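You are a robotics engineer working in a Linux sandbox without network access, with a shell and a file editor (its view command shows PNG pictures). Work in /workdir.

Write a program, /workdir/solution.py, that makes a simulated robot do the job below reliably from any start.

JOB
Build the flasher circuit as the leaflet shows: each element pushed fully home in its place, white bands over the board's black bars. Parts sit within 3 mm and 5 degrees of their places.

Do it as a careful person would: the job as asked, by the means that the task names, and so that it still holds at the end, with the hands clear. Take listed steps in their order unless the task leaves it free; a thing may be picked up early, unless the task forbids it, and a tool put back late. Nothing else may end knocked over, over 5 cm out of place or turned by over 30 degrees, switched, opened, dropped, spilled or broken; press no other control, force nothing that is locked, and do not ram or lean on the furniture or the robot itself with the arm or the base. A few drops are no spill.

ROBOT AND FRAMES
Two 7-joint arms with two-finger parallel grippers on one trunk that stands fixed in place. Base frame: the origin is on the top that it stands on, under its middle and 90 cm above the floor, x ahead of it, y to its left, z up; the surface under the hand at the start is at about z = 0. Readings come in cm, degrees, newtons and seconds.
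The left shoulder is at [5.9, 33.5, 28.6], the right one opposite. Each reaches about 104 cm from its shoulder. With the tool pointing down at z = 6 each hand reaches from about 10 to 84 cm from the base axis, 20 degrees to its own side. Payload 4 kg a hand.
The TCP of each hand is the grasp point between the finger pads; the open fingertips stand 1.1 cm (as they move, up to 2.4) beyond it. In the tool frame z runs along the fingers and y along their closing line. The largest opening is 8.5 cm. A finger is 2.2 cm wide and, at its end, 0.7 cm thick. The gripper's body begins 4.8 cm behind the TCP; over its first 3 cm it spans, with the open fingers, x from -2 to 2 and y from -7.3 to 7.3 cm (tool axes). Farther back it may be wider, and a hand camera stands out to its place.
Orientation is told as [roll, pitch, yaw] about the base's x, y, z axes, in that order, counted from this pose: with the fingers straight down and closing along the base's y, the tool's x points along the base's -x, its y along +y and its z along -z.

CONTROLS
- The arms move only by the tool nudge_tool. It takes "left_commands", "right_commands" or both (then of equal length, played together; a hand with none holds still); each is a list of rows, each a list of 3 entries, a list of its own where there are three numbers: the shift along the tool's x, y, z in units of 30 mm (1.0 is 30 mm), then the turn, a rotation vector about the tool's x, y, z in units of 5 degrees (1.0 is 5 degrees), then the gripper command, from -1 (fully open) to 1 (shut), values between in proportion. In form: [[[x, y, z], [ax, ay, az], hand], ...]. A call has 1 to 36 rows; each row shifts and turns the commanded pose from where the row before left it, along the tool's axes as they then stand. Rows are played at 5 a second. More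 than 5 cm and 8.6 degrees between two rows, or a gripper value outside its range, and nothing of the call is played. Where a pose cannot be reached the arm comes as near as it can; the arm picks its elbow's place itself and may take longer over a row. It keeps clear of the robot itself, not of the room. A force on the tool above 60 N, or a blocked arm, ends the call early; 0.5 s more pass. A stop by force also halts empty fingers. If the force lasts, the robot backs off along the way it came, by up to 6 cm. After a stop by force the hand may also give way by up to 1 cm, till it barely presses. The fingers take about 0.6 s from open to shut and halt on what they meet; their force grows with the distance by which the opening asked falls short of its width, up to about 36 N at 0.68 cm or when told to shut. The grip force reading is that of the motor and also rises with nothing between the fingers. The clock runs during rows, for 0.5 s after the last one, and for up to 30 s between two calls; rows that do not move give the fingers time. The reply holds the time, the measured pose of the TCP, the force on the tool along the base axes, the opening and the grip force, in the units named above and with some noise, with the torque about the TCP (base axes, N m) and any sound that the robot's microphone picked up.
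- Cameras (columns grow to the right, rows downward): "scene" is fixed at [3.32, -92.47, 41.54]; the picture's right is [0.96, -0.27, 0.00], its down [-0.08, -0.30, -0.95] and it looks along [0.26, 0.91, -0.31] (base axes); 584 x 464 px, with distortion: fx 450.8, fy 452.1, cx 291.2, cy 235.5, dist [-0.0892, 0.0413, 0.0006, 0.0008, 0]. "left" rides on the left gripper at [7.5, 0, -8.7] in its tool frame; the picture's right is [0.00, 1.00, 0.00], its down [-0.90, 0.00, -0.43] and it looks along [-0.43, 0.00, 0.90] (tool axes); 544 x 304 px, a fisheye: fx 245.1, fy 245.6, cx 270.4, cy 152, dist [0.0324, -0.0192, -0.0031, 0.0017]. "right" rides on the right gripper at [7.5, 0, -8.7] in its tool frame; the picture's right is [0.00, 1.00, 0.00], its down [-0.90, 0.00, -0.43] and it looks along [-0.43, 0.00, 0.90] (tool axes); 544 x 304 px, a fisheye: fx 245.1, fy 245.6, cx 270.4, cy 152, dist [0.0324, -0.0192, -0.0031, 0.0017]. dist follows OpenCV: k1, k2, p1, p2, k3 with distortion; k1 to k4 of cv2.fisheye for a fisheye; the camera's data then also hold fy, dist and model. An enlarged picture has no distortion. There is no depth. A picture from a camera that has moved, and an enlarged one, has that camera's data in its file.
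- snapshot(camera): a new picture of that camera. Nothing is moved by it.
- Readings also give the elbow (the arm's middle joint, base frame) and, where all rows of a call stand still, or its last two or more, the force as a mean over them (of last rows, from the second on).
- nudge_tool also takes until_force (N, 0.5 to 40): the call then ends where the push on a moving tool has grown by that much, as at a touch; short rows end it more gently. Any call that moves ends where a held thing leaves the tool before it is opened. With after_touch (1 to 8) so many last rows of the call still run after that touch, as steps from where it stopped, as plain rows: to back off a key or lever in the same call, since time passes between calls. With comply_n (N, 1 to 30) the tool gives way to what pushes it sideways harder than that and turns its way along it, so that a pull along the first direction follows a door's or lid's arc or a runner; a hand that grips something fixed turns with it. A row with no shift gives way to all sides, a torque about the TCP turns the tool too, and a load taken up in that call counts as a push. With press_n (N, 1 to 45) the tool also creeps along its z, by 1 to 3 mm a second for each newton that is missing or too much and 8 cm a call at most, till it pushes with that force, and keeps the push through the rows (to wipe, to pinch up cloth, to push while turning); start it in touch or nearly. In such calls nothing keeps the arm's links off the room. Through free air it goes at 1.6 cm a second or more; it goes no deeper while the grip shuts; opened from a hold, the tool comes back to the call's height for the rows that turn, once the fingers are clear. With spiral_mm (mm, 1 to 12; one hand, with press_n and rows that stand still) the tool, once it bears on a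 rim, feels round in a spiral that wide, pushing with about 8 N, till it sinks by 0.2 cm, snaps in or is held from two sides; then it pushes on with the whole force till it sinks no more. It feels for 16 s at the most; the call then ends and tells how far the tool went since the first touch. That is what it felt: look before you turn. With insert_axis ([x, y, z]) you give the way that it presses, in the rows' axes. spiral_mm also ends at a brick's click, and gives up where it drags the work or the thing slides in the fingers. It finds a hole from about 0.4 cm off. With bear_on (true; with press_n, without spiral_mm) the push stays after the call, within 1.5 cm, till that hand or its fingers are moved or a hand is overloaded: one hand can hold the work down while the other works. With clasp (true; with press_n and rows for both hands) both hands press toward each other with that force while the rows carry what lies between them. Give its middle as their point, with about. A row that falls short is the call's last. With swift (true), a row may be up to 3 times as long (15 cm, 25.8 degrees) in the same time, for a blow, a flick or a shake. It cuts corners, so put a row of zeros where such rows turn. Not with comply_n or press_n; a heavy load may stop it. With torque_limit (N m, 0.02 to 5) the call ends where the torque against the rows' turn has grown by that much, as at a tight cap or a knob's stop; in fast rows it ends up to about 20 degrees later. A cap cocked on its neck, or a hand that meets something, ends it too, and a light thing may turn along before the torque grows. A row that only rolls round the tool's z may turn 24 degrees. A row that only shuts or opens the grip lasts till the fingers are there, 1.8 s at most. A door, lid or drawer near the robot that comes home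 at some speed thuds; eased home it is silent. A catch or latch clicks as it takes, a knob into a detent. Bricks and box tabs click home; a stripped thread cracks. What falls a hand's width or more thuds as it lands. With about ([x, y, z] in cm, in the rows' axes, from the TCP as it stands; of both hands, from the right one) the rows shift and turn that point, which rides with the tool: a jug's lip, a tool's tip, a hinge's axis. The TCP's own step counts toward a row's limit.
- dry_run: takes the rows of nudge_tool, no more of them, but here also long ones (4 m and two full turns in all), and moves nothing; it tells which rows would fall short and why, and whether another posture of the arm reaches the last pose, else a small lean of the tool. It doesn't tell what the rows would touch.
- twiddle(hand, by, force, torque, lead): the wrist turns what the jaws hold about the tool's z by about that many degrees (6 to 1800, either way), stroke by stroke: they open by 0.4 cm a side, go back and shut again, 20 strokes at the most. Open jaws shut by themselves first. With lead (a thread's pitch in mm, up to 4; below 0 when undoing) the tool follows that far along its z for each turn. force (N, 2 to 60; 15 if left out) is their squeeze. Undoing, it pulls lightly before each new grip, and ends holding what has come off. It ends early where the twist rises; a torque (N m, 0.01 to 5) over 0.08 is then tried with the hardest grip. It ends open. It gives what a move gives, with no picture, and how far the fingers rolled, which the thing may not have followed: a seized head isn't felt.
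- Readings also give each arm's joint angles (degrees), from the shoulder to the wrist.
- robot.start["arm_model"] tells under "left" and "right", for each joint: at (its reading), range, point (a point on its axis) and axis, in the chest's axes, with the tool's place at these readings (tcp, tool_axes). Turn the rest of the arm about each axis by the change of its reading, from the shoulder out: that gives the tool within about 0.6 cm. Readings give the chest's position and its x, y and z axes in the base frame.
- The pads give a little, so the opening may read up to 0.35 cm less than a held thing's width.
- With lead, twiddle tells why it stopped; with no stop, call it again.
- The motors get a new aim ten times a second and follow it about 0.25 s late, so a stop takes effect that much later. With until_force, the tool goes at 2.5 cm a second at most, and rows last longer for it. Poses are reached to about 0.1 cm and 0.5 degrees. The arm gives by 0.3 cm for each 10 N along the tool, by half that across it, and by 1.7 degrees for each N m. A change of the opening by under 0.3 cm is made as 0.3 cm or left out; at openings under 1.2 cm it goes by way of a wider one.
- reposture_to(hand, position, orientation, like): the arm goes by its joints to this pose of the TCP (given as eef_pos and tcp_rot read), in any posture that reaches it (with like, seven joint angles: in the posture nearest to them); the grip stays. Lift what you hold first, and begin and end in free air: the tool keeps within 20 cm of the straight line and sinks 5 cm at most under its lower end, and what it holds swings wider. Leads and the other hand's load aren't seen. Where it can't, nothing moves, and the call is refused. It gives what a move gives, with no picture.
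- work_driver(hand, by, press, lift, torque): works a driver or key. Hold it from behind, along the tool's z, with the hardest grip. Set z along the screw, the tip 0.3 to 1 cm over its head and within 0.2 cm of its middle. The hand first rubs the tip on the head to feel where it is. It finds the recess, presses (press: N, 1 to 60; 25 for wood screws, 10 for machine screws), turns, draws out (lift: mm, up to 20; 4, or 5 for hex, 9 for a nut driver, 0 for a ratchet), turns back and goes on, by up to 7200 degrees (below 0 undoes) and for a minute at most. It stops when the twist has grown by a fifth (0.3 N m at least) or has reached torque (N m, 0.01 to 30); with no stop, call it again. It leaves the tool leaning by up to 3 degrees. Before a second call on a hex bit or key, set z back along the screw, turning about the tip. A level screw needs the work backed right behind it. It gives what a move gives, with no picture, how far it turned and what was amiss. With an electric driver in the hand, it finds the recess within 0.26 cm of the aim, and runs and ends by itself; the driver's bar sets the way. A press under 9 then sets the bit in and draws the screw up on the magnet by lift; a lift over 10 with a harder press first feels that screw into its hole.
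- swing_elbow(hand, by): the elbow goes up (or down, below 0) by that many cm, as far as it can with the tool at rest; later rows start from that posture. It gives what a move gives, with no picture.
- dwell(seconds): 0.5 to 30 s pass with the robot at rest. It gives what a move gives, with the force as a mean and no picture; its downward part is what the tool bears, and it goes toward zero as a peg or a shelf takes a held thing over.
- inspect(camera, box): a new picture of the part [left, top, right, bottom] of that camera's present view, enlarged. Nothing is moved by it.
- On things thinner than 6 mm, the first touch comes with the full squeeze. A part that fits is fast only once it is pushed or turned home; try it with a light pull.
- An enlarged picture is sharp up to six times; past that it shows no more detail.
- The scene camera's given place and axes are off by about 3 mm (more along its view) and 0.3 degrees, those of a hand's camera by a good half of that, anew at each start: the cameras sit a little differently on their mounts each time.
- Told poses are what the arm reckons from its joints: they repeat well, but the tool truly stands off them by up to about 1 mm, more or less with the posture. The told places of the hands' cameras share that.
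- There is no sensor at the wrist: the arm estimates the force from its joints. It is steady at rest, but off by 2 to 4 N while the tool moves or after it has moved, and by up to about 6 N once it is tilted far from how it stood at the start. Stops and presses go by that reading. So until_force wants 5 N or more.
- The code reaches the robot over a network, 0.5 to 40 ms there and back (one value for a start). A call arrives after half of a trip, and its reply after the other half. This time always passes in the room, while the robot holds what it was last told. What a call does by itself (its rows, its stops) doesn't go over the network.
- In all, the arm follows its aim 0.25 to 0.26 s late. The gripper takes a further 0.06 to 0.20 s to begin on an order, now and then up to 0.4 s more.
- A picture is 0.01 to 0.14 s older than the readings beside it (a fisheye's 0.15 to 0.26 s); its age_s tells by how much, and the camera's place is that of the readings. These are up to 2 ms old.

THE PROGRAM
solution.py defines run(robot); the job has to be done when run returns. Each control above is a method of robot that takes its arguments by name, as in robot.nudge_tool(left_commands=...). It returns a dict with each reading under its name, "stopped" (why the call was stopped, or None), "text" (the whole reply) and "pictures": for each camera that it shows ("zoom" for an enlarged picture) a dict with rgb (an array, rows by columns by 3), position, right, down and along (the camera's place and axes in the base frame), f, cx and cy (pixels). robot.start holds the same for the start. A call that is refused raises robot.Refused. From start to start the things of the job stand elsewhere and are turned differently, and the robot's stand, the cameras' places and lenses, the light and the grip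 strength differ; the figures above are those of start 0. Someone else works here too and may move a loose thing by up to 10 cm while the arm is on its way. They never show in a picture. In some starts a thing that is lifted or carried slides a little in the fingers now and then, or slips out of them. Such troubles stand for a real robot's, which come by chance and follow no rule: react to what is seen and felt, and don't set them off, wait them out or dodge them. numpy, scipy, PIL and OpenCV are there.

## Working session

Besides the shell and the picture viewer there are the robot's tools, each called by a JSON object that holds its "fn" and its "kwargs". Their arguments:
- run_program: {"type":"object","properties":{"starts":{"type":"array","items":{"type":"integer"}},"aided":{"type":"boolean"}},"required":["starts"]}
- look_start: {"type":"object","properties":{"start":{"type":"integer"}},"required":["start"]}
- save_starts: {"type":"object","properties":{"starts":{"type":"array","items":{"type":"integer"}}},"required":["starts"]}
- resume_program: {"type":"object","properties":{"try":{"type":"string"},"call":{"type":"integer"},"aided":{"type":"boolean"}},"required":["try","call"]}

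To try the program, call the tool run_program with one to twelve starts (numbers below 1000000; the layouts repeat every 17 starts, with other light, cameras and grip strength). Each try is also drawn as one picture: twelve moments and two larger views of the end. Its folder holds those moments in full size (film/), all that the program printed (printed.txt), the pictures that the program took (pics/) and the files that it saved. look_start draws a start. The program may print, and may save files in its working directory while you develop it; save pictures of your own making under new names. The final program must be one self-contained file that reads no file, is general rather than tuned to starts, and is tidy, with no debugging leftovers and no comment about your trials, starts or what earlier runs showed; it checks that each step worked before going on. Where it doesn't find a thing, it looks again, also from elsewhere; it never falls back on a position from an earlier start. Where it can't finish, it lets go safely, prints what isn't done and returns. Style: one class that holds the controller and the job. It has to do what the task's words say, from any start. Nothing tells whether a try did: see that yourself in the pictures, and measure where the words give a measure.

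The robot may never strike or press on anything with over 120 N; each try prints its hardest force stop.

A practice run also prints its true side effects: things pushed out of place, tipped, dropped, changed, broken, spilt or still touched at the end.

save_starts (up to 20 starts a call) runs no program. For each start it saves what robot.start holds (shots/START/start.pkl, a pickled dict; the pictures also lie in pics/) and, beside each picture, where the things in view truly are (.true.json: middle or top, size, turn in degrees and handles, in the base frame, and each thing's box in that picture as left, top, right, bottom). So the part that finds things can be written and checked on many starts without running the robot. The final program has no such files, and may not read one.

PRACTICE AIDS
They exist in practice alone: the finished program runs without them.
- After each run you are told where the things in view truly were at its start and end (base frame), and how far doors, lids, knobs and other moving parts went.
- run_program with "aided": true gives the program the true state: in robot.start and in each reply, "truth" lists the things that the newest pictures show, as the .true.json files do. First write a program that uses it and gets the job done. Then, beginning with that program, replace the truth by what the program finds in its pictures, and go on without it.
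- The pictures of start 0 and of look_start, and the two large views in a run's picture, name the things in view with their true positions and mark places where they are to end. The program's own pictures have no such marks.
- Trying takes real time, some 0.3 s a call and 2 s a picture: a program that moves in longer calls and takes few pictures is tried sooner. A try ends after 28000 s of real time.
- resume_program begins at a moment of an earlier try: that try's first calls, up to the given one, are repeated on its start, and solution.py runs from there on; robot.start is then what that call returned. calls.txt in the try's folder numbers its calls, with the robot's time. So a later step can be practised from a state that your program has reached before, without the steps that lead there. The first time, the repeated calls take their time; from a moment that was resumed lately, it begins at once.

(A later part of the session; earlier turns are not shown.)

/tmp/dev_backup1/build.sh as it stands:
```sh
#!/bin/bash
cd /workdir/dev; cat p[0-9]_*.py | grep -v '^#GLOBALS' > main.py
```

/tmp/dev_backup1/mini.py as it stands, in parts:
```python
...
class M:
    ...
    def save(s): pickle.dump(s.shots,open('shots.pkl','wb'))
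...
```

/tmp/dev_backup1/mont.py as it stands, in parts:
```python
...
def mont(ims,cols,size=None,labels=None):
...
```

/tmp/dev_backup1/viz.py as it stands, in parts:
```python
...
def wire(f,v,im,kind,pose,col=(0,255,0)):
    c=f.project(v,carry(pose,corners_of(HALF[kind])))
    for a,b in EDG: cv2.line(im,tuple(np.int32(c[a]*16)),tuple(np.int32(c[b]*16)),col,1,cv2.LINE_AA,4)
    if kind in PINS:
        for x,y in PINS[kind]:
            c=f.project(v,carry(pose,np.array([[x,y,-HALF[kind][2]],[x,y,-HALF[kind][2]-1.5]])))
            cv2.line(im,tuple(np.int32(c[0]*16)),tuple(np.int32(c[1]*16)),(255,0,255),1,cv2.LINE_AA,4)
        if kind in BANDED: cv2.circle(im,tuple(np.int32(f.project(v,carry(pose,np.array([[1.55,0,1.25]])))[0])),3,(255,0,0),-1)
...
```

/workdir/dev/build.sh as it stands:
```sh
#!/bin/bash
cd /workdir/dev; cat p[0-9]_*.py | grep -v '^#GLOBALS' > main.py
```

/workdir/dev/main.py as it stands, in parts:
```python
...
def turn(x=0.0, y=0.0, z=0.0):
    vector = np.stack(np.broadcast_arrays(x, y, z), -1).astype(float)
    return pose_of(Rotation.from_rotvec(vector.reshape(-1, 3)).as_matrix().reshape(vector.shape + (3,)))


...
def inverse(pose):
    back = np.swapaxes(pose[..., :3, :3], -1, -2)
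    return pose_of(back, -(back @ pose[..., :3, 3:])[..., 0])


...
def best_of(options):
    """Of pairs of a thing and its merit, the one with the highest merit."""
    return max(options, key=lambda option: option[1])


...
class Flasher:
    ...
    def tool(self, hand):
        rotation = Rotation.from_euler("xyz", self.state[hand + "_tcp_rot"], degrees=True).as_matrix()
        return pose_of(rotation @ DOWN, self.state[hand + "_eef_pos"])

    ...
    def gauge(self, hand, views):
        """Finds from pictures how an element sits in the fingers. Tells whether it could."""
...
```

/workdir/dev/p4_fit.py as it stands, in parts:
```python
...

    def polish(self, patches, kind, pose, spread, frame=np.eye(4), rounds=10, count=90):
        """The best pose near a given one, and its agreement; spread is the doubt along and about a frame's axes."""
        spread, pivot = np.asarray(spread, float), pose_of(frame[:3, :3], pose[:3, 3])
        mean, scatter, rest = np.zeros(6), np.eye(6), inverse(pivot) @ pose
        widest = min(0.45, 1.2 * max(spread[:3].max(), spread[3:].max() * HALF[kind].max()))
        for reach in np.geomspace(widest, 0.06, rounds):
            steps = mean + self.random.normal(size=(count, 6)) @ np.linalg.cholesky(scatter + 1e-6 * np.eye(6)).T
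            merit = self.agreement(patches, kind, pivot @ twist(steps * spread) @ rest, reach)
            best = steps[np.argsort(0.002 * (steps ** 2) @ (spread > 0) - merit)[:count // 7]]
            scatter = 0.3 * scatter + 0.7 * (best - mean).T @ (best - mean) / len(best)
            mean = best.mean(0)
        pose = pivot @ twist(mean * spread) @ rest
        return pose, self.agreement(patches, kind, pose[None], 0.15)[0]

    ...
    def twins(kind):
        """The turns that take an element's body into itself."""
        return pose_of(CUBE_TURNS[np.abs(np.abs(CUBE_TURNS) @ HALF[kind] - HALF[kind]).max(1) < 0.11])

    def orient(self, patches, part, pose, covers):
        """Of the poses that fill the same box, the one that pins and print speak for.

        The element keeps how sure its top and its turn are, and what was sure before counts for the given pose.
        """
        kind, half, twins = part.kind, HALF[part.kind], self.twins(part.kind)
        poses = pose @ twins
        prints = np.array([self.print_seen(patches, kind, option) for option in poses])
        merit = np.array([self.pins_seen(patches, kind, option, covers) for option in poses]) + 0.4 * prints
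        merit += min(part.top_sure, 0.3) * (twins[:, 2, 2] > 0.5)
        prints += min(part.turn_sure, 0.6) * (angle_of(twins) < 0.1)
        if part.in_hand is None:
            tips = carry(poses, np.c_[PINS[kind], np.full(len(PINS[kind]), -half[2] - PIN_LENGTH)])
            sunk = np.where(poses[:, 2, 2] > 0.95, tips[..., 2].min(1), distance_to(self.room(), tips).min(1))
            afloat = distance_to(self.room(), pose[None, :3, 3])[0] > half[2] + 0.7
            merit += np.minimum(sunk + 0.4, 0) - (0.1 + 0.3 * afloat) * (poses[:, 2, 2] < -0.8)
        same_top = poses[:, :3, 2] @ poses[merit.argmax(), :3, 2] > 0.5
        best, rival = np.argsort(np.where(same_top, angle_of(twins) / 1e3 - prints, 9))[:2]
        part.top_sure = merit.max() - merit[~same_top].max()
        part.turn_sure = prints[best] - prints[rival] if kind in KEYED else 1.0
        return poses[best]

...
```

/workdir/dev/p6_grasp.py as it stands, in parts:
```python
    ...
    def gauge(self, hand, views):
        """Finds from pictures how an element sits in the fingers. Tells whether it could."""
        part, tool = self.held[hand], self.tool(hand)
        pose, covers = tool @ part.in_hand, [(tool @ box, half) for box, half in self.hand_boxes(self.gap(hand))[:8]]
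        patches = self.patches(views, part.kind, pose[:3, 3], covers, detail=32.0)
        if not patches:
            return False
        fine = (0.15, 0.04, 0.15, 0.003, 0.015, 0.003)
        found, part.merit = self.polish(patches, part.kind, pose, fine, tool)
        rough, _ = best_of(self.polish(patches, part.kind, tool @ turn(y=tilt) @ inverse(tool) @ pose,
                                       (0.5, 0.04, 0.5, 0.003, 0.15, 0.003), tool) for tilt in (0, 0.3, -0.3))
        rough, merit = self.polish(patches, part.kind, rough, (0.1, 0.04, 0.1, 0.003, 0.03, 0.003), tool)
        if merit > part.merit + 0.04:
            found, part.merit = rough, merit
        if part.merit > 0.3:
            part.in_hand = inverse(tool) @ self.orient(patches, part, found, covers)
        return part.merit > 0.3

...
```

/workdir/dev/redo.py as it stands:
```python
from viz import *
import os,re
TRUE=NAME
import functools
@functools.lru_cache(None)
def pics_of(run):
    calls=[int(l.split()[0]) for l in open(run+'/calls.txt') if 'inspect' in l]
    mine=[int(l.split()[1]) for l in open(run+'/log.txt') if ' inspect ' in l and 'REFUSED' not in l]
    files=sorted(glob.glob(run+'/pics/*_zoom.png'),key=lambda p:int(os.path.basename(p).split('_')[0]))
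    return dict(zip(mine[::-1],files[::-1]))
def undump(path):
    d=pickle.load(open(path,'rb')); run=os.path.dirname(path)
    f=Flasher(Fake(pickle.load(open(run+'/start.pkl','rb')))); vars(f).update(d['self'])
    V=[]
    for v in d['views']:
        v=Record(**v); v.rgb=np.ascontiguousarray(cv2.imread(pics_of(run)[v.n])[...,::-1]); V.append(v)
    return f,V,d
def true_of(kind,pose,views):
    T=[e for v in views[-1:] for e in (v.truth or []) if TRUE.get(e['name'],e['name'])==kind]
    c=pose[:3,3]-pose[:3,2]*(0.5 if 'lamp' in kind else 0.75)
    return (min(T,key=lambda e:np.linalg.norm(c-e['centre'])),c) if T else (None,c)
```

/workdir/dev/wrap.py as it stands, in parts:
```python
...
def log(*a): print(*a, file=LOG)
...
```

```bash
cd /workdir/runs/013_start36; sed -n '835,850p;1548,1562p;1843,1858p' log.txt | cut -c1-200; echo; cd ../013_start44; sed -n '1140,1158p;2370,2386p;2798,2810p' log.txt | cut -c1-200
```

```text
  # 716 nud r 9  t1299.2 [38.18, -24.02, 40.47] [0.0, -0.2, 179.8] F [-1.2, 2.0, 0.0] gap 3.29 [-28   6 -48  84   4  92 -20] 
  # 717 nud r 6  t1300.9 [38.2, -24.01, 40.44] [0.0, -0.2, 179.9] F [2.2, 2.0, 0.2] gap 3.29 [-28   6 -48  84   4  92 -20] 
  # 718 nud r 7  t1302.8 [38.17, -24.01, 40.46] [-0.1, -0.4, 180.0] F [0.5, 2.9, -1.3] gap 3.29 [-30   6 -51  84   5  92 -21] 
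@ 718 t1303 travel failed right [ 38. -24.  42.]
  # 719 nud r 15  t1306.4 [36.17, -28.99, 34.53] [0.3, 0.1, 89.9] F [-0.3, 2.0, -1.5] gap 3.29 [-30   0 -37  99   0  81 -98] 
  # 720 nud r 6  t1308.1 [36.17, -29.01, 34.44] [0.3, 0.1, 89.9] F [-1.3, 2.4, -2.0] gap 3.29 [-30   1 -37  99   0  81 -98] 
  # 721 nud r 6  t1309.8 [36.12, -29.01, 34.47] [0.3, 0.0, 89.9] F [1.6, 2.3, -0.4] gap 3.29 [-29   0 -36  99   0  81 -97] 
  # 722 nud r 5  t1311.3 [36.15, -29.02, 34.47] [0.3, 0.0, 90.0] F [0.4, 1.3, 0.8] gap 3.29 [-29   0 -36  99   0  81 -97] 
  # 723 nud r 8  t1313.4 [36.12, -29.01, 34.44] [0.3, 0.0, 89.7] F [1.2, 2.6, -0.5] gap 3.29 [-28   0 -35  99   0  81 -97] 
  # 724 nud r 6  t1315.2 [36.17, -29.03, 34.46] [0.3, 0.0, 89.7] F [0.2, 2.2, -0.3] gap 3.29 [-27   0 -34  99   0  81 -97] 
  # 725 nud r 7  t1317.1 [36.17, -29.02, 34.47] [0.3, 0.1, 89.5] F [-1.4, 0.9, -0.3] gap 3.29 [-27   0 -34  99   0  81 -98] 
@ 725 t1317 travel failed right [ 36. -29.  36.]
  # 726 rep l 0  t1319.8 [17.16, -10.15, 9.95] [10.8, -3.8, 134.2] F [0.0, -0.9, 0.5] gap 0.0 [ 53  35 -21 105   1  41 -26] stopped (left hand): the held thing left the tool; the commanded pose is now
@ 726 t1320 travel failed left [32.    0.89 14.59]
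@ 726 t1320 hand_over False
  # 727 nud r 15  t1323.4 [44.16, -30.06, 40.47] [-0.1, -0.3, 179.7] F [0.2, 0.8, -1.0] gap 3.29 [-28  14 -43  77   9  93 -14] 
  # 1273 nud l 11  t2399.5 [32.04, 7.08, 20.1] [44.9, 0.2, 179.8] F [-0.4, -2.3, 0.3] gap 3.29 [ 18  15  11 136 -70  51  50] 
  # 1274 inspect {'camera': 'left', 'box': [221, 86, 321, 187]}
  # 1275 inspect {'camera': 'right', 'box': [194, 115, 346, 267]}
@ 1275 t2400 gauge True 2 m 0.95 top 0.48 turn 1.00 moved [-0.03  0.01 -0.22] [ 2.2 -0.2  0.2] err [-0.09 -0.11  0.09] tilt 47/45
  # 1276 nud l 4  t2401.0 [32.05, 3.62, 16.55] [46.9, 0.1, 180.0] F [0.2, -2.8, 0.1] gap 3.29 [ 18  23   5 138 -86  47  63] 
  # 1277 nud l 2  t2401.9 [32.1, 3.49, 16.64] [47.3, -0.5, -179.9] F [-0.2, -2.6, 0.0] gap 3.29 [ 18  23   5 138 -85  48  63] 
  # 1278 nud l 7 {'until_force': 8.0} t2403.8 [32.05, 1.21, 14.63] [47.3, -0.5, -179.9] F [-0.6, -1.0, -0.2] gap 3.29 [ 21  27   3 137 -94  46  68] 
  # 1279 nud l 1  t2405.0 [32.03, 1.29, 14.55] [47.1, -0.5, -179.9] F [-1.5, 0.4, 0.6] gap 1.76 [ 21  27   3 137 -93  46  68] 
  # 1280 nud r 1  t2406.1 [32.06, -1.53, 14.47] [0.0, -45.2, 90.1] F [-1.1, 2.5, 1.8] gap 5.21 [  0  29 -26 136 -92  29 -23] 
  # 1281 nud r 4  t2407.4 [32.04, -7.15, 20.19] [-0.1, -45.2, 90.0] F [-1.0, 3.5, 0.0] gap 5.21 [-10  16 -22 135 -67  42 -44] 
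  # 1282 nud r 17  t2411.3 [44.02, -29.99, 42.03] [0.0, 0.1, 180.0] F [1.9, 1.4, -0.5] gap 5.21 [-10  10 -18  75   3  95  -8] 
@ 1282 t2411 hand_over True
  # 1283 nud l 16  t2413.0 [25.67, -18.29, 12.54] [36.3, -7.5, 155.7] F [-1.5, -1.3, -0.9] gap 0.0 [ 52  39   3 101 -57  46  16] stopped in row 6 (left hand): the held thing left the tool; the command
@ 1283 t2413 travel failed left [ 34.72 -19.59  11.97]
@ 1283 t2413 plug_in False False
  # 1500 nud l 1  t2788.7 [57.75, 21.52, 10.65] [0.1, 0.0, -56.8] F [-0.4, 1.1, 0.3] gap 5.47 [  26   42   22   86  -18   55 -121] 
  # 1501 nud l 3  t2789.8 [57.86, 21.48, 6.6] [0.1, 0.0, -53.3] F [-0.8, 0.9, -0.2] gap 5.47 [  26   46   22   88  -20   50 -123] 
  # 1502 nud l 2  t2790.7 [57.74, 21.32, 6.59] [0.2, 0.0, -53.3] F [-0.8, 0.5, -0.2] gap 5.47 [  26   46   22   88  -20   50 -123] 
  # 1503 nud l 8 {'until_force': 8.0} t2792.8 [57.75, 21.36, 2.57] [0.1, 0.1, -52.8] F [-1.4, 1.4, -0.3] gap 5.47 [  25   50   21   89  -22   46 -122] 
  # 1504 nud l 1  t2794.4 [57.76, 21.36, 2.6] [0.1, 0.1, -52.8] F [-1.3, 1.6, -0.1] gap 4.0 [  25   50   21   89  -22   46 -122] 
  # 1505 nud l 5 {'until_force': 30} t2796.1 [57.73, 21.26, 5.57] [0.1, 0.1, -52.8] F [-0.7, -0.5, -0.3] gap 4.0 [  26   47   22   88  -21   49 -123] 
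  # 1506 nud l 3  t2797.2 [57.89, 21.44, 10.66] [0.1, 0.1, -52.8] F [-0.5, 0.5, -0.7] gap 4.0 [  27   43   24   86  -19   56 -124] 
@ 1506 t2797 grab True 4.0
@ 1506 t2797 FILL 9 red lamp cpu 66
  # 1507 nud l 4  t2798.8 [54.74, 27.55, 9.23] [0.1, 0.1, -52.8] F [-1.0, 0.1, -0.7] gap 1.88 [  21   40   24   95  -20   49 -117] stopped in row 4 (left hand): the held thing left the tool; the comma
@ 1507 t2799 travel failed left [54.74 27.53  9.1 ]
  # 1508 nud l 9  t2801.2 [54.73, 27.58, 9.06] [-0.1, -0.1, -7.4] F [-2.2, 0.4, 0.2] gap 0.0 [  28   42   36   96  -30   52 -153] 
@ 1508 t2801 travel failed left [54.74 27.53  9.1 ]
@ 1508 t2801 let_go 0.0 [54.73 27.58  9.06]
  # 1509 nud l 1  t2802.1 [54.74, 27.58, 9.06] [-0.1, -0.1, -7.4] F [-2.2, 0.2, 0.4] gap 3.0 [  28   42   36   96  -30   52 -153] 
  # 1510 nud l 15  t2805.7 [58.62, 16.84, 21.93] [-9.8, 25.4, -94.4] F [-0.4, 1.9, 0.5] gap 3.0 [  36   53   25   48    2   98 -106] 

@ 959 t1687 travel failed right [47.66 37.42  9.95]
  # 960 nud r 23  t1692.7 [40.88, 43.26, 9.09] [-39.8, -1.2, -179.5] F [3.6, -0.9, -1.7] gap 1.68 [ 45  71 -40  49  20  34 -63] 
  # 961 nud r 6  t1694.4 [40.91, 43.31, 9.08] [-39.9, -1.2, -179.4] F [4.3, -1.9, -2.6] gap 1.68 [ 45  71 -41  48  22  34 -64] 
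  # 962 nud r 7  t1696.4 [40.91, 43.29, 9.15] [-39.6, -1.3, -179.4] F [2.6, 0.4, -2.1] gap 1.68 [ 45  71 -40  48  21  34 -63] 
  # 963 nud r 12  t1699.3 [41.01, 43.3, 9.13] [-39.8, -1.2, -179.4] F [3.7, -0.4, -2.6] gap 1.68 [ 45  71 -40  48  20  34 -63] 
  # 964 nud r 6  t1701.0 [40.96, 43.31, 9.13] [-39.8, -1.1, -179.4] F [2.9, -2.9, -3.2] gap 1.68 [ 45  71 -40  48  20  34 -62] 
  # 965 nud r 7  t1702.9 [40.93, 43.31, 9.12] [-39.9, -1.4, -179.4] F [4.1, -2.1, -3.7] gap 1.68 [ 45  71 -41  48  22  34 -63] 
@ 965 t1703 travel failed right [41.65 43.42  9.95]
@ 965 t1703 travel failed right [41.65 43.42  9.95]
@ 965 t1703 travel failed right [41.65 43.42  9.95]
@ 965 t1703 travel failed right [41.65 43.42  9.95]
@ 965 t1703 travel failed right [41.65 43.42  9.95]
@ 965 t1703 travel failed right [31.65 45.41  9.95]
@ 965 t1703 travel failed right [31.65 45.41  9.95]
@ 965 t1703 travel failed right [31.65 45.41  9.95]
  # 966 nud r 9  t1705.4 [52.96, 41.33, 8.81] [-39.7, -1.4, -179.3] F [3.1, -1.5, -3.0] gap 1.68 [ 44  82 -46  17  18  55 -46] 
  # 967 nud r 9  t1707.7 [52.94, 41.33, 8.8] [-39.9, -1.4, -179.6] F [6.9, -2.3, -2.6] gap 1.68 [ 43  82 -47  18  19  54 -47] 
  # 968 nud r 9  t1710.1 [52.85, 41.41, 8.77] [-39.9, -1.2, -179.2] F [4.4, -1.8, -0.4] gap 0.0 [ 44  82 -47  18  20  54 -46] stopped in row 9 (right hand): the held thing left the tool; the commanded
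@ 968 t1710 travel failed right [53.66 41.42  9.95]
  # 1837 inspect {'camera': 'right', 'box': [95, 0, 275, 180]}
  # 1838 inspect {'camera': 'right', 'box': [265, 0, 445, 180]}
  # 1839 rep r 0  t3330.3 [45.9, -24.58, 24.92] [-0.3, 29.4, -0.1] F [-0.6, 0.9, -0.5] gap 1.68 [ -2  40 -22  70   5 101 162] 
  # 1840 nud r 3  t3331.4 [45.89, -24.57, 24.94] [-0.3, 29.4, -0.1] F [-0.6, 0.9, -0.4] gap 1.68 [ -2  40 -22  70   5 101 162] 
  # 1841 inspect {'camera': 'right', 'box': [95, 0, 275, 180]}
  # 1842 inspect {'camera': 'right', 'box': [265, 0, 445, 180]}
  # 1843 nud r 7  t3333.4 [51.83, -24.6, 28.11] [0.0, -4.3, -0.1] F [1.1, 0.7, -1.4] gap 1.68 [ -5  22 -23  86  10  70 160] 
  # 1844 inspect {'camera': 'right', 'box': [95, 0, 275, 180]}
  # 1845 inspect {'camera': 'right', 'box': [265, 0, 445, 180]}
  # 1846 nud r 9  t3335.8 [45.94, -0.56, 24.97] [0.0, 29.6, 0.2] F [0.6, 1.4, -0.1] gap 1.68 [ 22  54 -26  44   2 109 138] 
  # 1847 inspect {'camera': 'right', 'box': [95, 0, 275, 180]}
  # 1848 inspect {'camera': 'right', 'box': [265, 0, 445, 180]}
  # 1849 nud r 7  t3337.8 [51.79, -0.59, 28.14] [-0.2, -4.3, 0.2] F [1.2, 0.8, -0.7] gap 1.68 [ 26  35 -20  64  15  79 135] 
  # 1850 inspect {'camera': 'right', 'box': [95, 0, 275, 180]}
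  # 1851 inspect {'camera': 'right', 'box': [265, 0, 445, 180]}
  # 1852 nud r 27  t3339.5 [52.17, -8.15, 31.58] [0.7, -4.2, -39.4] F [0.3, 0.9, -1.4] gap 0.0 [ 24  29 -12  67  10  82 106] heard: thud | stopped in row 6 (right hand): the held thing left the tool; 
@ 1852 t3340 travel failed right [ 44. -30.  42.]
  # 2185 nud r 9  t3980.2 [36.88, -28.71, 35.39] [0.5, 0.0, 91.4] F [0.1, 1.1, -2.5] gap 1.68 [ 10   0   2  98   0  83 -96] 
@ 2185 t3980 travel failed right [ 36. -29.  36.]
  # 2186 nud l 15  t3984.0 [33.47, 0.28, 24.69] [-13.2, 0.5, 89.8] F [1.0, -0.2, -4.4] gap 5.47 [ 35  17 -29 102  23  58  16] 
  # 2187 inspect {'camera': 'left', 'box': [162, 0, 379, 217]}
  # 2188 nud l 9  t3986.4 [42.29, 2.91, 24.9] [11.9, -1.4, 134.6] F [1.1, 0.9, -2.4] gap 5.47 [ 19  29 -22  82  -1  73   8] 
  # 2189 inspect {'camera': 'left', 'box': [161, 0, 378, 217]}
  # 2190 nud l 7  t3988.4 [30.41, 7.92, 21.99] [0.1, 28.2, 135.4] F [1.3, -1.3, -4.0] gap 5.47 [ 21  -3 -24 136  -4  19   4] 
  # 2191 inspect {'camera': 'left', 'box': [163, 0, 380, 218]}
@ 2191 t3988 recognise [39.   -0.82  1.  ] 17 [('switch', array([45.14,  9.41,  0.85]), 0.8), ('switch', array([37.02,  0.38,  2.79]), 0.55)]
@ 2191 t3988 refresh False 2072 link m 0.58 top 0.02 turn 1.00 level 0 err [14.01  1.01 -0.8 ] tilt 42/0
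@ 2191 t3988 FILL 12 link cpu 122
  # 2192 nud r 36  t3999.3 [54.83, -26.11, 28.64] [-23.4, -60.2, 5.5] F [0.5, -0.2, -3.9] gap 0.0 [ 26  16 -12 131 102  53  51] heard: thud | stopped in row 36 (right hand): the held thing left the to
@ 2192 t3999 travel failed right [ 51.71 -26.58  10.43]
```

```bash
cd /workdir/runs/013_start44; awk '/^  # 82 /,/^  # 96 /' log.txt | cut -c1-330;  awk '/^  # 832 /,/^  # 843 /' log.txt | cut -c1-330; awk '/^  # 1105 /,/^  # 1115 /' log.txt | cut -c1-330
```

```text
  # 82 inspect {'camera': 'right', 'box': [192, 73, 348, 229]}
@ 82 t140 gauge True 1 m 1.16 top 0.55 turn 1.24 moved [-0.12 -0.07  0.06] [ 0.  -0.1  0. ] err [ 0.13 -0.01 -0.07] tilt 0/0
@ 82 t140 socket [ 0.11  0.03 -0.  ]
  # 83 nud r 2  t140.8 [24.67, 11.46, 10.21] [0.0, 0.2, 0.1] F [0.8, 2.1, -1.4] gap 3.6 [ 44  42 -37  95  30  53  88] 
  # 84 nud r 6 {'until_force': 8.0} t142.5 [24.67, 11.5, 7.85] [0.0, 0.2, 0.2] F [-0.2, 2.2, -1.1] gap 3.6 [ 45  45 -35  96  32  50  86] 
  # 85 nud r 2  t143.4 [24.67, 11.49, 7.72] [0.0, 0.2, 0.2] F [0.0, 2.1, -0.8] gap 3.6 [ 45  45 -35  96  32  50  86] 
  # 86 nud r 2  t144.3 [24.79, 11.47, 7.86] [0.1, 0.2, -0.4] F [0.8, 2.0, -1.0] gap 3.6 [ 45  45 -35  96  32  50  86] 
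  # 87 nud r 8 {'until_force': 8.0} t146.4 [24.73, 11.52, 6.64] [0.0, 0.2, -0.3] F [0.0, -1.1, 3.1] gap 3.6 [ 46  46 -34  96  33  48  85] 
  # 88 nud r 11 {'until_force': 38.0} t149.1 [24.69, 11.51, 5.58] [0.0, -0.2, -0.2] F [-6.4, -9.5, 37.2] gap 3.6 [ 46  47 -34  97  34  47  84] heard: snap
  # 89 nud r 1  t150.5 [24.68, 11.5, 5.57] [0.0, -0.2, -0.2] F [-0.7, 1.4, 0.2] gap 4.16 [ 46  46 -34  97  34  47  84] 
  # 90 nud r 4  t151.8 [24.75, 11.45, 7.25] [0.0, -0.2, -0.2] F [0.6, 0.0, -2.3] gap 4.16 [ 46  45 -35  96  33  49  85] 
  # 91 nud r 1  t152.7 [24.76, 11.45, 7.24] [0.0, -0.2, -0.2] F [0.6, 0.0, -2.3] gap 5.96 [ 46  45 -35  96  33  49  85] 
  # 92 nud r 3  t153.8 [24.8, 11.56, 11.7] [0.1, -0.2, -0.2] F [-0.6, -0.4, -1.2] gap 5.96 [ 44  41 -38  94  30  55  88] 
@ 92 t154 plug_in True True
  # 93 inspect {'camera': 'right', 'box': [209, 85, 327, 204]}
@ 93 t154 judge home m 1.36 h -0.05 turn 1.33 err [-0.02 -0.1   0.  ] tilt 0/0
@ 93 t154 FILL 1 transistor cpu 20
  # 94 nud r 27  t159.8 [44.11, -30.0, 40.05] [-0.1, -0.1, -180.0] F [0.2, 0.9, -1.7] gap 5.96 [10  9  6 79 -1 92 -3] 
  # 95 nud r 3  t161.0 [44.12, -29.98, 40.03] [-0.1, -0.1, -179.9] F [0.1, 0.9, -1.7] gap 5.96 [10  9  6 79 -1 92 -3] 
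  # 96 nud r 5  t162.5 [44.07, -30.0, 40.01] [-0.1, -0.3, -179.9] F [-1.0, 0.2, -0.2] gap 5.96 [ 9  9  6 79 -1 92 -3] 
  # 832 inspect {'camera': 'right', 'box': [192, 73, 348, 229]}
@ 832 t1459 gauge True 1 m 0.82 top 0.54 turn 2.27 moved [-0.06 -0.    0.04] [ 0.2 -1.3  0.1] err [ 0.06 -0.02  0.02] tilt 2/2
@ 832 t1459 socket [ 0.06  0.02 -0.  ]
  # 833 nud r 2  t1459.7 [28.94, -5.7, 10.19] [0.1, -1.0, -90.0] F [1.1, 1.6, -2.4] gap 1.72 [ 60  25  12 120  -7  37  48] 
  # 834 nud r 6 {'until_force': 8.0} t1461.4 [28.98, -5.72, 7.78] [0.1, -1.0, -90.1] F [1.4, 1.1, -0.2] gap 1.72 [ 58  28  11 121  -8  32  48] 
  # 835 nud r 2  t1462.3 [28.92, -5.54, 7.91] [0.1, -1.0, -90.1] F [1.2, -1.1, 0.0] gap 1.72 [ 59  28  11 121  -8  32  48] 
  # 836 nud r 8 {'until_force': 8.0} t1464.5 [28.96, -5.48, 6.63] [0.1, -1.0, -90.0] F [1.0, 2.1, 2.6] gap 1.72 [ 58  30  10 121  -9  30  48] 
  # 837 nud r 12 {'until_force': 38.0} t1467.3 [28.88, -5.52, 5.7] [0.1, -0.9, -90.0] F [2.0, 2.3, -2.5] gap 1.68 [ 58  31   9 122  -9  28  48] heard: snap | stopped in row 12 (right hand): the force on the tool changed by as much as was asked; the commanded pose now lies on the row's line, as far along as the tool got
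  # 838 nud r 1  t1468.2 [28.97, -5.53, 5.88] [0.0, -1.2, -90.1] F [1.2, 1.8, -0.9] gap 2.28 [ 58  31  10 122  -9  29  48] 
  # 839 nud r 4  t1469.5 [28.95, -5.55, 9.34] [0.0, -1.2, -90.1] F [1.8, -0.5, -1.8] gap 2.28 [ 59  26  11 120  -7  35  47] 
  # 840 nud r 1  t1470.7 [28.95, -5.54, 9.34] [0.0, -1.2, -90.1] F [1.9, -0.5, -1.9] gap 6.01 [ 59  26  11 120  -7  35  47] 
  # 841 nud r 3  t1471.8 [28.95, -5.48, 13.83] [0.0, -1.1, -90.1] F [2.0, 0.8, -0.7] gap 6.01 [ 60  21  12 117  -5  44  45] 
@ 841 t1472 plug_in True True
  # 842 inspect {'camera': 'right', 'box': [216, 83, 323, 190]}
@ 842 t1472 judge home m 0.94 h 0.19 turn 2.33 err [-0.01 -0.09 -0.1 ] tilt 0/0
@ 842 t1472 FILL 4 yellow resistor cpu 34
  # 843 nud r 14  t1475.2 [44.07, -29.86, 42.25] [0.3, -0.1, 179.8] F [0.5, -0.2, -2.3] gap 6.01 [36 10 40 76 -6 96  3] 
  # 1105 nud r 6 {'until_force': 8.0} t1969.3 [36.07, -1.8, 7.87] [0.3, -1.1, -0.3] F [0.9, -0.3, -1.5] gap 1.72 [ 34  36 -18 108  18  39 117] 
  # 1106 nud r 2  t1970.2 [36.19, -1.82, 7.97] [0.3, -1.1, 0.2] F [0.3, 0.2, -1.4] gap 1.72 [ 34  36 -18 107  18  39 118] 
  # 1107 nud r 2  t1971.1 [36.15, -1.82, 7.96] [-0.1, -1.3, 0.2] F [1.2, 0.7, -2.1] gap 1.72 [ 34  36 -18 107  18  39 117] 
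  # 1108 nud r 8 {'until_force': 8.0} t1973.2 [36.1, -1.74, 6.61] [0.1, -1.3, 0.2] F [-0.8, -0.2, 0.6] gap 1.72 [ 34  37 -18 108  19  37 116] 
  # 1109 nud r 11 {'until_force': 38.0} t1976.0 [36.11, -1.79, 5.86] [-0.1, -1.2, 0.1] F [1.5, 0.5, 0.2] gap 1.68 [ 34  38 -18 108  20  36 116] heard: snap | stopped in row 11 (right hand): the force on the tool changed by as much as was asked; the commanded pose now lies on the row's line, as far along as the tool got
  # 1110 nud r 1  t1976.9 [36.1, -1.79, 5.85] [-0.1, -1.2, 0.1] F [1.7, 0.6, -0.8] gap 2.28 [ 34  38 -18 108  20  36 115] 
  # 1111 nud r 4  t1978.2 [36.11, -1.84, 9.32] [0.0, -1.3, 0.1] F [0.0, 2.1, -4.5] gap 2.28 [ 33  34 -20 107  18  41 117] 
  # 1112 nud r 1  t1979.3 [36.1, -1.85, 9.32] [-0.1, -1.3, 0.1] F [0.0, 2.1, -4.5] gap 6.01 [ 33  34 -20 107  18  41 117] 
  # 1113 nud r 3  t1980.4 [36.1, -1.81, 13.81] [0.0, -1.3, 0.1] F [-0.4, 1.1, -2.9] gap 5.96 [ 31  30 -22 104  16  49 119] 
@ 1113 t1980 plug_in True True
  # 1114 inspect {'camera': 'right', 'box': [215, 79, 323, 187]}
@ 1114 t1980 judge home m 0.94 h 0.21 turn 1.00 err [-0.01 -0.09  0.  ] tilt 0/0
@ 1114 t1980 FILL 8 green lamp cpu 43
  # 1115 nud r 27  t1986.4 [44.05, -29.97, 42.05] [0.0, 0.0, 180.0] F [-0.1, 1.6, -1.2] gap 5.96 [20  9 20 76 -3 95 -1] 
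```

```bash
cd /workdir/dev; grep -c spiral ../runs/013_start*/log.txt; grep -c 'plug_in True' ../runs/013_start*/log.txt; cat > t11.py <<'E'
from redo import *
import sys
def firsts(runs):
    for run in runs:
        prev=''
        for l in open(run+'/log.txt'):
            if not l.startswith('@') or 'travel' in l: continue
            w=l.split()
            if w[3]=='gauge' and w[5]=='1' and prev in('grab','hand_over'): yield run+'/gauge_%04d.pkl'%int(w[1])
            prev=w[3]
if __name__=='__main__':
  E=[]
  for path in firsts(sorted(glob.glob('/workdir/runs/013_start*'))):
    f,V,d=undump(path); h=d['hand']; p=f.held[h]; T=f.tool(h); R=T[:3,:3]
    e,c=true_of(p.kind,T@p.in_hand,V); b=p.in_hand.copy()
    if e is None: continue
    before=(c-e['centre'])@R
    f.gauge(h,V); e,c=true_of(p.kind,T@p.in_hand,V); after=(c-e['centre'])@R
    rot=Rotation.from_matrix(p.in_hand[:3,:3]@b[:3,:3].T).as_rotvec(degrees=True)
    print(path[-17:-15],path[-8:-4],'%-15s'%p.kind,h[0],'prior err',before,'after',after,'rot',rot.round(1),'m %.2f'%p.merit,'tilt',e['tilt']); E.append(np.r_[before,after])
  print(np.sqrt(np.mean(np.square(E),0)))
E
OMP_NUM_THREADS=1 python3 t11.py
```

```text
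../runs/013_start36/log.txt:24
../runs/013_start44/log.txt:11
../runs/013_start36/log.txt:16
../runs/013_start44/log.txt:15
36 0081 transistor      l prior err [ 0.03 -0.   -0.02] after [-0.2  -0.04  0.08] rot [-0.1  1.4 -0.1] m 1.14 tilt 0
36 0190 transistor      r prior err [-0.15  0.01  0.05] after [-0.15 -0.02  0.17] rot [-0.   0.8  0.1] m 1.10 tilt 1
36 0815 capacitor       r prior err [-0.03 -0.02 -0.17] after [ 0.05 -0.04  0.07] rot [ -0.  -25.1  -0. ] m 0.89 tilt 2
36 0902 capacitor       r prior err [-0.09  0.05  0.01] after [ 0.37 -0.04  0.12] rot [ 0.2 24.6  0.1] m 0.86 tilt 2
36 0976 capacitor       r prior err [-0.09 -0.01 -0.04] after [-0.26 -0.05 -0.26] rot [  0.1 -41.6  -0.3] m 0.96 tilt 2
36 1042 capacitor       r prior err [-0.13  0.07  0.04] after [-0.02  0.16 -0.01] rot [0.  1.1 0. ] m 0.87 tilt 2
36 1112 capacitor       l prior err [0.07 0.1  0.1 ] after [ 0.32 -0.04 -0.13] rot [ 0.  17.6  0.1] m 0.88 tilt 1
36 1203 capacitor       r prior err [-0.03  0.02  0.03] after [ 0.07 -0.01  0.15] rot [-0.   1.3 -0. ] m 0.83 tilt 0
36 1244 yellow resistor r prior err [-0.01  0.01 -0.19] after [ 0.17  0.1  -0.11] rot [0.  0.9 0.1] m 0.87 tilt 2
36 1320 yellow resistor r prior err [-0.06  0.07  0.05] after [-0.06  0.02  0.  ] rot [ 0.1  0.3 -0.1] m 0.82 tilt 2
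36 1387 blue resistor   l prior err [0.09 0.02 0.14] after [-0.01  0.02 -0.15] rot [-0.1  0.6 -0.1] m 0.85 tilt 1
36 1428 blue resistor   r prior err [-0.03 -0.02 -0.07] after [0.14 0.05 0.06] rot [-0.1  0.9  0.1] m 0.81 tilt 2
36 1469 green lamp      r prior err [-0.16  0.06  0.07] after [ 0.12  0.12 -0.01] rot [0.1 1.5 0.1] m 0.85 tilt 2
36 1542 red lamp        r prior err [-0.01 -0.01 -0.02] after [ 0.42 -0.03 -0.34] rot [ 45.9   0.2 174. ] m 0.86 tilt 2
36 1631 red lamp        r prior err [0.01 0.07 0.07] after [0.1  0.14 0.05] rot [-0.   1.3  0.1] m 0.83 tilt 1
36 1667 link            r prior err [ 0.07 -0.02  0.1 ] after [0.16 0.03 0.07] rot [-0.2 -0.   0. ] m 0.48 tilt 1
36 1704 link            l prior err [ 0.17 -0.03  0.09] after [-0.17 -0.08  0.2 ] rot [-0.1 -1.5  0.1] m 0.58 tilt 1
36 1743 link            r prior err [-0.06 -0.02  0.11] after [-0.8  -0.07 -0.24] rot [ 0.2 -4.5  0.1] m 0.64 tilt 0
36 1799 link            r prior err [-0.02 -0.03  0.08] after [-0.79 -0.09 -0.47] rot [ 0.1 -9.7  0.1] m 0.60 tilt 3
36 1865 link            r prior err [-0.01 -0.06  0.21] after [-0.95 -0.1  -0.03] rot [-0.1 -6.9  0.1] m 0.60 tilt 2
36 1916 switch          r prior err [-0.    0.01  0.03] after [-0.07  0.05  0.34] rot [-0.1  0.9 -0.1] m 0.62 tilt 1
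36 2038 diode           r prior err [ 0.02  0.02 -0.09] after [-0.02 -0.05  0.04] rot [0.2 1.1 0. ] m 0.81 tilt 2
36 2077 fuse            l prior err [ 0.28 -0.01 -0.22] after [ 0.06  0.01 -0.29] rot [ 0.   0.1 -0.3] m 0.82 tilt 1
44 0082 transistor      r prior err [-0.    0.06  0.01] after [-0.13 -0.01  0.07] rot [-0.  -0.1 -0. ] m 1.16 tilt 0
44 0131 transistor      r prior err [-0.07  0.02  0.04] after [-0.05  0.13  0.14] rot [ 0.2  1.2 -0. ] m 1.13 tilt 1
44 0794 capacitor       r prior err [-0.01  0.03 -0.12] after [ 0.06  0.01 -0.12] rot [-0.   2.1  0. ] m 0.86 tilt 0
44 0832 capacitor       r prior err [ 0.03  0.06 -0.07] after [-0.02  0.06 -0.02] rot [ 0.2  1.3 -0.1] m 0.82 tilt 2
44 0857 yellow resistor l prior err [-0.04  0.09  0.12] after [-0.09  0.05  0.18] rot [-0.   0.7  0. ] m 0.80 tilt 0
44 0894 yellow resistor l prior err [-0.14 -0.13 -0.  ] after [ 0.16 -0.1  -0.06] rot [ 0.1  0.2 -0.1] m 0.89 tilt 1
44 0932 blue resistor   r prior err [ 0.09  0.02 -0.18] after [-0.13 -0.03 -0.93] rot [  0.1 -45.1   0.5] m 0.87 tilt 2
44 1005 blue resistor   r prior err [ 0.12  0.02 -0.17] after [ 0.08 -0.01 -0.04] rot [-0.1 -0.2 -0. ] m 0.82 tilt 0
44 1043 blue resistor   r prior err [ 0.12  0.02 -0.04] after [ 0.13 -0.03 -0.71] rot [ -0.1 -33.1   0.3] m 0.88 tilt 2
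44 1103 blue resistor   r prior err [ 0.04 -0.03 -0.05] after [-0.01 -0.04 -0.02] rot [0.1 1.3 0. ] m 0.81 tilt 1
44 1132 green lamp      l prior err [-0.06 -0.13 -0.01] after [ 0.2  -0.08 -0.11] rot [ 0.   0.7 -0. ] m 0.86 tilt 0
44 1170 red lamp        l prior err [-0.05  0.14  0.01] after [-0.15  0.13 -0.29] rot [  0.2 -41.8   0.1] m 0.96 tilt 1
44 1553 link            l prior err [-0.12  0.1  -0.03] after [ 0.02 -0.67 -0.92] rot [90.   0.1 -0.5] m 0.46 tilt 0
44 1592 link            r prior err [ 0.09 -0.03 -0.08] after [-0.06 -0.1   0.07] rot [-0.  -0.6  0. ] m 0.52 tilt 0
44 1630 link            l prior err [-0.25 -0.05  0.06] after [ 0.09 -0.    0.02] rot [ 0.1  1.3 -0.1] m 0.54 tilt 2
44 1668 link            r prior err [ 0.1   0.04 -0.07] after [-1.06  0.11 -0.26] rot [  0.2 -10.2   0.2] m 0.66 tilt 2
44 1943 link            r prior err [ 0.16 -0.02 -0.09] after [-1.19  0.01 -0.02] rot [ 0.1 -9.2  0. ] m 0.64 tilt 0
44 2253 link            r prior err [ 0.07 -0.05 -0.06] after [-1.13  0.03 -0.04] rot [  0.1 -12.7   0.2] m 0.63 tilt 1
44 2359 switch          l prior err [-0.01 -0.04 -0.01] after [0.03 0.   0.19] rot [ 0.1  1.4 -0. ] m 0.59 tilt 1
44 2397 diode           r prior err [ 0.02 -0.01 -0.03] after [-0.01  0.07  0.13] rot [ 0.1  1.5 -0.2] m 0.80 tilt 2
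44 3060 fuse            r prior err [ 0.32 -0.02 -0.42] after [ 0.22 -0.04 -0.41] rot [ 0.   0.1 -0.1] m 0.82 tilt 1
[0.11 0.05 0.11 0.4  0.12 0.28]
```

```bash
cd /workdir/dev; python3 - <<'E'
import re
s=open('p4_fit.py').read()
s=s.replace('''frame=np.eye(4), rounds=10, count=90):''','''frame=np.eye(4), rounds=10, count=90, trust=0.002):''')
s=s.replace("np.argsort(0.002 * (steps ** 2) @ (spread > 0) - merit)","np.argsort(trust * (steps ** 2) @ (spread > 0) - merit)")
s=s.replace('''        if part.in_hand is None:
            tips =''','''        if part.in_hand is not None:
            merit -= np.abs(twins[:, 1, 2]) * (kind != "transistor")
        else:
            tips =''')
open('p4_fit.py','w').write(s)
s=open('p6_grasp.py').read()
a=s.index("        fine = (0.15, 0.04"); b=s.index("        if part.merit > 0.3:\n")
s=s[:a]+'''        stereo = len(patches) > 1
        found, part.merit = self.polish(patches, part.kind, pose, (0.12, 0.04, 0.12, 0.003, 0.02, 0.003), tool,
                                        trust=0.004 if stereo else 0.015)
        slid, _ = best_of(self.polish(patches, part.kind, tool @ turn(y=tilt) @ part.in_hand,
                                      (0.4, 0.04, 0.4, 0.003, 0.15 if stereo else 0.02, 0.003), tool)
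                          for tilt in ((0, 0.3, -0.3) if stereo else (0, 0)))
        slid, merit = self.polish(patches, part.kind, slid, (0.1, 0.04, 0.1, 0.003, 0.02, 0.003), tool)
        part.dbg = (merit - part.merit, (inverse(tool) @ slid)[:3, 3] - part.in_hand[:3, 3])
        if merit > part.merit + (0.04 if stereo else 0.15):
            found, part.merit = slid, merit
'''+s[b:]
open('p6_grasp.py','w').write(s)
E
./build.sh; sed -i "s/'tilt',e\['tilt'\])/'tilt',e['tilt'],'gain %.2f'%p.dbg[0],p.dbg[1])/" t11.py; OMP_NUM_THREADS=1 python3 t11.py | cut -c1-175
```

```text
36 0081 transistor      l prior err [ 0.03 -0.   -0.02] after [-0.16 -0.04  0.02] rot [-0.   1.5  0.1] m 1.14 tilt 0 gain 0.00 [-0.25 -0.04  0.11]
36 0190 transistor      r prior err [-0.15  0.01  0.05] after [-0.14 -0.02  0.16] rot [-0.   0.7  0. ] m 1.10 tilt 1 gain 0.01 [-0.03 -0.02  0.13]
36 0815 capacitor       r prior err [-0.03 -0.02 -0.17] after [ 0.07 -0.04 -0.09] rot [-0.   0.3  0. ] m 0.80 tilt 2 gain 0.00 [ 0.08 -0.02  0.12]
36 0902 capacitor       r prior err [-0.09  0.05  0.01] after [ 0.06 -0.02 -0.  ] rot [-0.   0.1 -0. ] m 0.81 tilt 2 gain 0.01 [ 0.15 -0.08 -0.03]
36 0976 capacitor       r prior err [-0.09 -0.01 -0.04] after [ 0.08 -0.06  0.06] rot [ 0.  -0.3 -0. ] m 0.75 tilt 2 gain 0.07 [ 0.48 -0.11 -0.61]
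36 1042 capacitor       r prior err [-0.13  0.07  0.04] after [-0.04  0.16  0.01] rot [0.  0.8 0. ] m 0.87 tilt 2 gain -0.02 [ 0.1   0.09 -0.02]
36 1112 capacitor       l prior err [0.07 0.1  0.1 ] after [ 0.01 -0.01  0.14] rot [-0.  -0.1 -0.1] m 0.79 tilt 1 gain 0.06 [-0.04 -0.14 -0.04]
36 1203 capacitor       r prior err [-0.03  0.02  0.03] after [ 0.07 -0.01  0.16] rot [-0.   1.1 -0. ] m 0.83 tilt 0 gain 0.00 [ 0.09 -0.03  0.11]
36 1244 yellow resistor r prior err [-0.01  0.01 -0.19] after [ 0.16  0.09 -0.1 ] rot [0.  0.8 0. ] m 0.87 tilt 2 gain -0.00 [0.16 0.1  0.09]
36 1320 yellow resistor r prior err [-0.06  0.07  0.05] after [-0.07  0.02  0.01] rot [ 0.   0.2 -0. ] m 0.82 tilt 2 gain 0.00 [-0.   -0.05 -0.05]
36 1387 blue resistor   l prior err [0.09 0.02 0.14] after [-0.08  0.01  0.07] rot [-0.   0.3  0. ] m 0.83 tilt 1 gain 0.02 [-0.13  0.02 -0.24]
36 1428 blue resistor   r prior err [-0.03 -0.02 -0.07] after [0.13 0.04 0.06] rot [0.  0.6 0. ] m 0.80 tilt 2 gain 0.01 [0.16 0.07 0.12]
36 1469 green lamp      r prior err [-0.16  0.06  0.07] after [0.05 0.11 0.07] rot [0.  0.9 0. ] m 0.84 tilt 2 gain 0.01 [ 0.28  0.07 -0.1 ]
36 1542 red lamp        r prior err [-0.01 -0.01 -0.02] after [-0.03 -0.04 -0.07] rot [ 0.   0.1 -0. ] m 0.80 tilt 2 gain -0.00 [ 0.03 -0.04 -0.17]
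36 1631 red lamp        r prior err [0.01 0.07 0.07] after [0.08 0.13 0.07] rot [0. 1. 0.] m 0.82 tilt 1 gain 0.01 [ 0.09  0.07 -0.03]
36 1667 link            r prior err [ 0.07 -0.02  0.1 ] after [0.13 0.02 0.11] rot [-0. -0.  0.] m 0.48 tilt 1 gain 0.01 [ 0.04  0.1  -0.  ]
36 1704 link            l prior err [ 0.17 -0.03  0.09] after [-0.04 -0.05  0.03] rot [ 0.  -0.7 -0. ] m 0.49 tilt 1 gain 0.09 [-0.36 -0.05  0.16]
36 1743 link            r prior err [-0.06 -0.02  0.11] after [-0.81 -0.06 -0.21] rot [ 0.1 -4.   0.2] m 0.63 tilt 0 gain 0.27 [-0.7  -0.05 -0.32]
36 1799 link            r prior err [-0.02 -0.03  0.08] after [-0.79 -0.08 -0.32] rot [-0.2 -3.   0.1] m 0.54 tilt 3 gain 0.17 [-0.73 -0.05 -0.4 ]
36 1865 link            r prior err [-0.01 -0.06  0.21] after [-0.93 -0.1   0.03] rot [-0.2 -3.   0. ] m 0.57 tilt 2 gain 0.17 [-0.88 -0.04 -0.18]
36 1916 switch          r prior err [-0.    0.01  0.03] after [ 0.05 -0.02  0.13] rot [-0.   0.6  0. ] m 0.57 tilt 1 gain 0.03 [-0.04  0.05  0.24]
36 2038 diode           r prior err [ 0.02  0.02 -0.09] after [-0.01 -0.03 -0.  ] rot [ 0.   0.7 -0. ] m 0.80 tilt 2 gain 0.01 [ 0.02 -0.04 -0.07]
36 2077 fuse            l prior err [ 0.28 -0.01 -0.22] after [ 0.08  0.01 -0.3 ] rot [ 0.   0.5 -0.1] m 0.82 tilt 1 gain 0.03 [-0.2   0.02 -0.13]
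44 0082 transistor      r prior err [-0.    0.06  0.01] after [-0.1  -0.    0.01] rot [-0.  -0.2 -0. ] m 1.16 tilt 0 gain 0.00 [-0.14 -0.08  0.09]
44 0131 transistor      r prior err [-0.07  0.02  0.04] after [-0.04  0.12  0.09] rot [ 0.   0.4 -0. ] m 1.13 tilt 1 gain -0.00 [0.01 0.11 0.11]
44 0794 capacitor       r prior err [-0.01  0.03 -0.12] after [ 0.06  0.02 -0.12] rot [-0.   1.1  0. ] m 0.87 tilt 0 gain -0.01 [ 0.04 -0.03  0.02]
44 0832 capacitor       r prior err [ 0.03  0.06 -0.07] after [-0.    0.06 -0.06] rot [ 0.   0.9 -0.1] m 0.82 tilt 2 gain -0.00 [-0.07 -0.    0.07]
44 0857 yellow resistor l prior err [-0.04  0.09  0.12] after [-0.08  0.05  0.13] rot [-0.   0.3  0. ] m 0.81 tilt 0 gain -0.02 [-0.07 -0.03  0.08]
44 0894 yellow resistor l prior err [-0.14 -0.13 -0.  ] after [ 0.09 -0.1   0.02] rot [ 0.  0. -0.] m 0.88 tilt 1 gain 0.01 [ 0.31  0.03 -0.07]
44 0932 blue resistor   r prior err [ 0.09  0.02 -0.18] after [ 0.07 -0.03 -0.15] rot [ 0.   0.5 -0. ] m 0.79 tilt 2 gain 0.01 [-0.08 -0.05  0.15]
44 1005 blue resistor   r prior err [ 0.12  0.02 -0.17] after [ 0.11 -0.01 -0.1 ] rot [-0.  -0.1  0. ] m 0.82 tilt 0 gain 0.00 [-0.06 -0.04  0.18]
44 1043 blue resistor   r prior err [ 0.12  0.02 -0.04] after [ 0.05 -0.03 -0.05] rot [ 0.   0.4 -0. ] m 0.83 tilt 2 gain -0.01 [-0.11 -0.05  0.06]
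44 1103 blue resistor   r prior err [ 0.04 -0.03 -0.05] after [ 0.01 -0.03 -0.02] rot [ 0.  -0.1 -0. ] m 0.82 tilt 1 gain -0.00 [-0.07 -0.01  0.05]
44 1132 green lamp      l prior err [-0.06 -0.13 -0.01] after [ 0.13 -0.09  0.01] rot [-0.   0.8  0. ] m 0.85 tilt 0 gain 0.01 [ 0.28  0.05 -0.15]
44 1170 red lamp        l prior err [-0.05  0.14  0.01] after [ 0.01  0.13 -0.04] rot [-0.   0.2 -0. ] m 0.82 tilt 1 gain 0.00 [ 0.07 -0.   -0.08]
44 1553 link            l prior err [-0.12  0.1  -0.03] after [-0.04  0.07 -1.56] rot [-180.    0.   -0.] m 0.47 tilt 0 gain -0.04 [-1.39 -0.02  0.54]
44 1592 link            r prior err [ 0.09 -0.03 -0.08] after [ 0.01 -0.03 -0.01] rot [ 0.   0.1 -0. ] m 0.44 tilt 0 gain 0.04 [-1.5  -0.06  0.67]
44 1630 link            l prior err [-0.25 -0.05  0.06] after [-0.1   0.    0.23] rot [ 0.   0.5 -0. ] m 0.51 tilt 2 gain 0.01 [0.28 0.07 0.02]
44 1668 link            r prior err [ 0.1   0.04 -0.07] after [ 0.08  0.04 -0.1 ] rot [-0.   0.1  0. ] m 0.46 tilt 2 gain 0.13 [-1.09  0.05 -0.06]
44 1943 link            r prior err [ 0.16 -0.02 -0.09] after [ 0.09 -0.03 -0.16] rot [ 0.  -0.1 -0. ] m 0.43 tilt 0 gain 0.07 [-0.75 -0.07 -0.78]
44 2253 link            r prior err [ 0.07 -0.05 -0.06] after [ 0.1  -0.06 -0.08] rot [-0.   0.2  0. ] m 0.45 tilt 1 gain 0.14 [-1.18  0.07  0.25]
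44 2359 switch          l prior err [-0.01 -0.04 -0.01] after [0.04 0.   0.16] rot [ 0.   0.9 -0. ] m 0.58 tilt 1 gain 0.01 [0.02 0.05 0.2 ]
44 2397 diode           r prior err [ 0.02 -0.01 -0.03] after [ 0.05  0.04 -0.01] rot [-0.   0.9  0. ] m 0.80 tilt 2 gain 0.01 [-0.01  0.09  0.13]
44 3060 fuse            r prior err [ 0.32 -0.02 -0.42] after [ 0.24 -0.05 -0.44] rot [ 0.  0. -0.] m 0.83 tilt 1 gain -0.03 [-0.3  -0.03  0.48]
[0.11 0.05 0.11 0.24 0.06 0.27]
```

```bash
cd /workdir/dev; cat > t10.py <<'E'
from redo import *
ims=[];L=[]
for r,n in [(36,1743),(44,1553),(44,1668),(44,3060),(36,1667),(36,976)]:
    f,V,d=undump('/workdir/runs/013_start%d/gauge_%04d.pkl'%(r,n)); h=d['hand']; p=f.held[h]
    im=V[0].rgb.copy(); ims.append(im.copy()); wire(f,V[0],im,p.kind,f.tool(h)@p.in_hand,(0,255,0)); f.gauge(h,V); wire(f,V[0],im,p.kind,f.tool(h)@p.in_hand,(255,0,0)); ims.append(im); L+=[n,n]
print(im.shape)
save('a',mont([i[40:,70:-70] for i in ims],6,290,L))
E
OMP_NUM_THREADS=1 python3 t10.py
```

```text
(544, 544, 3)
```

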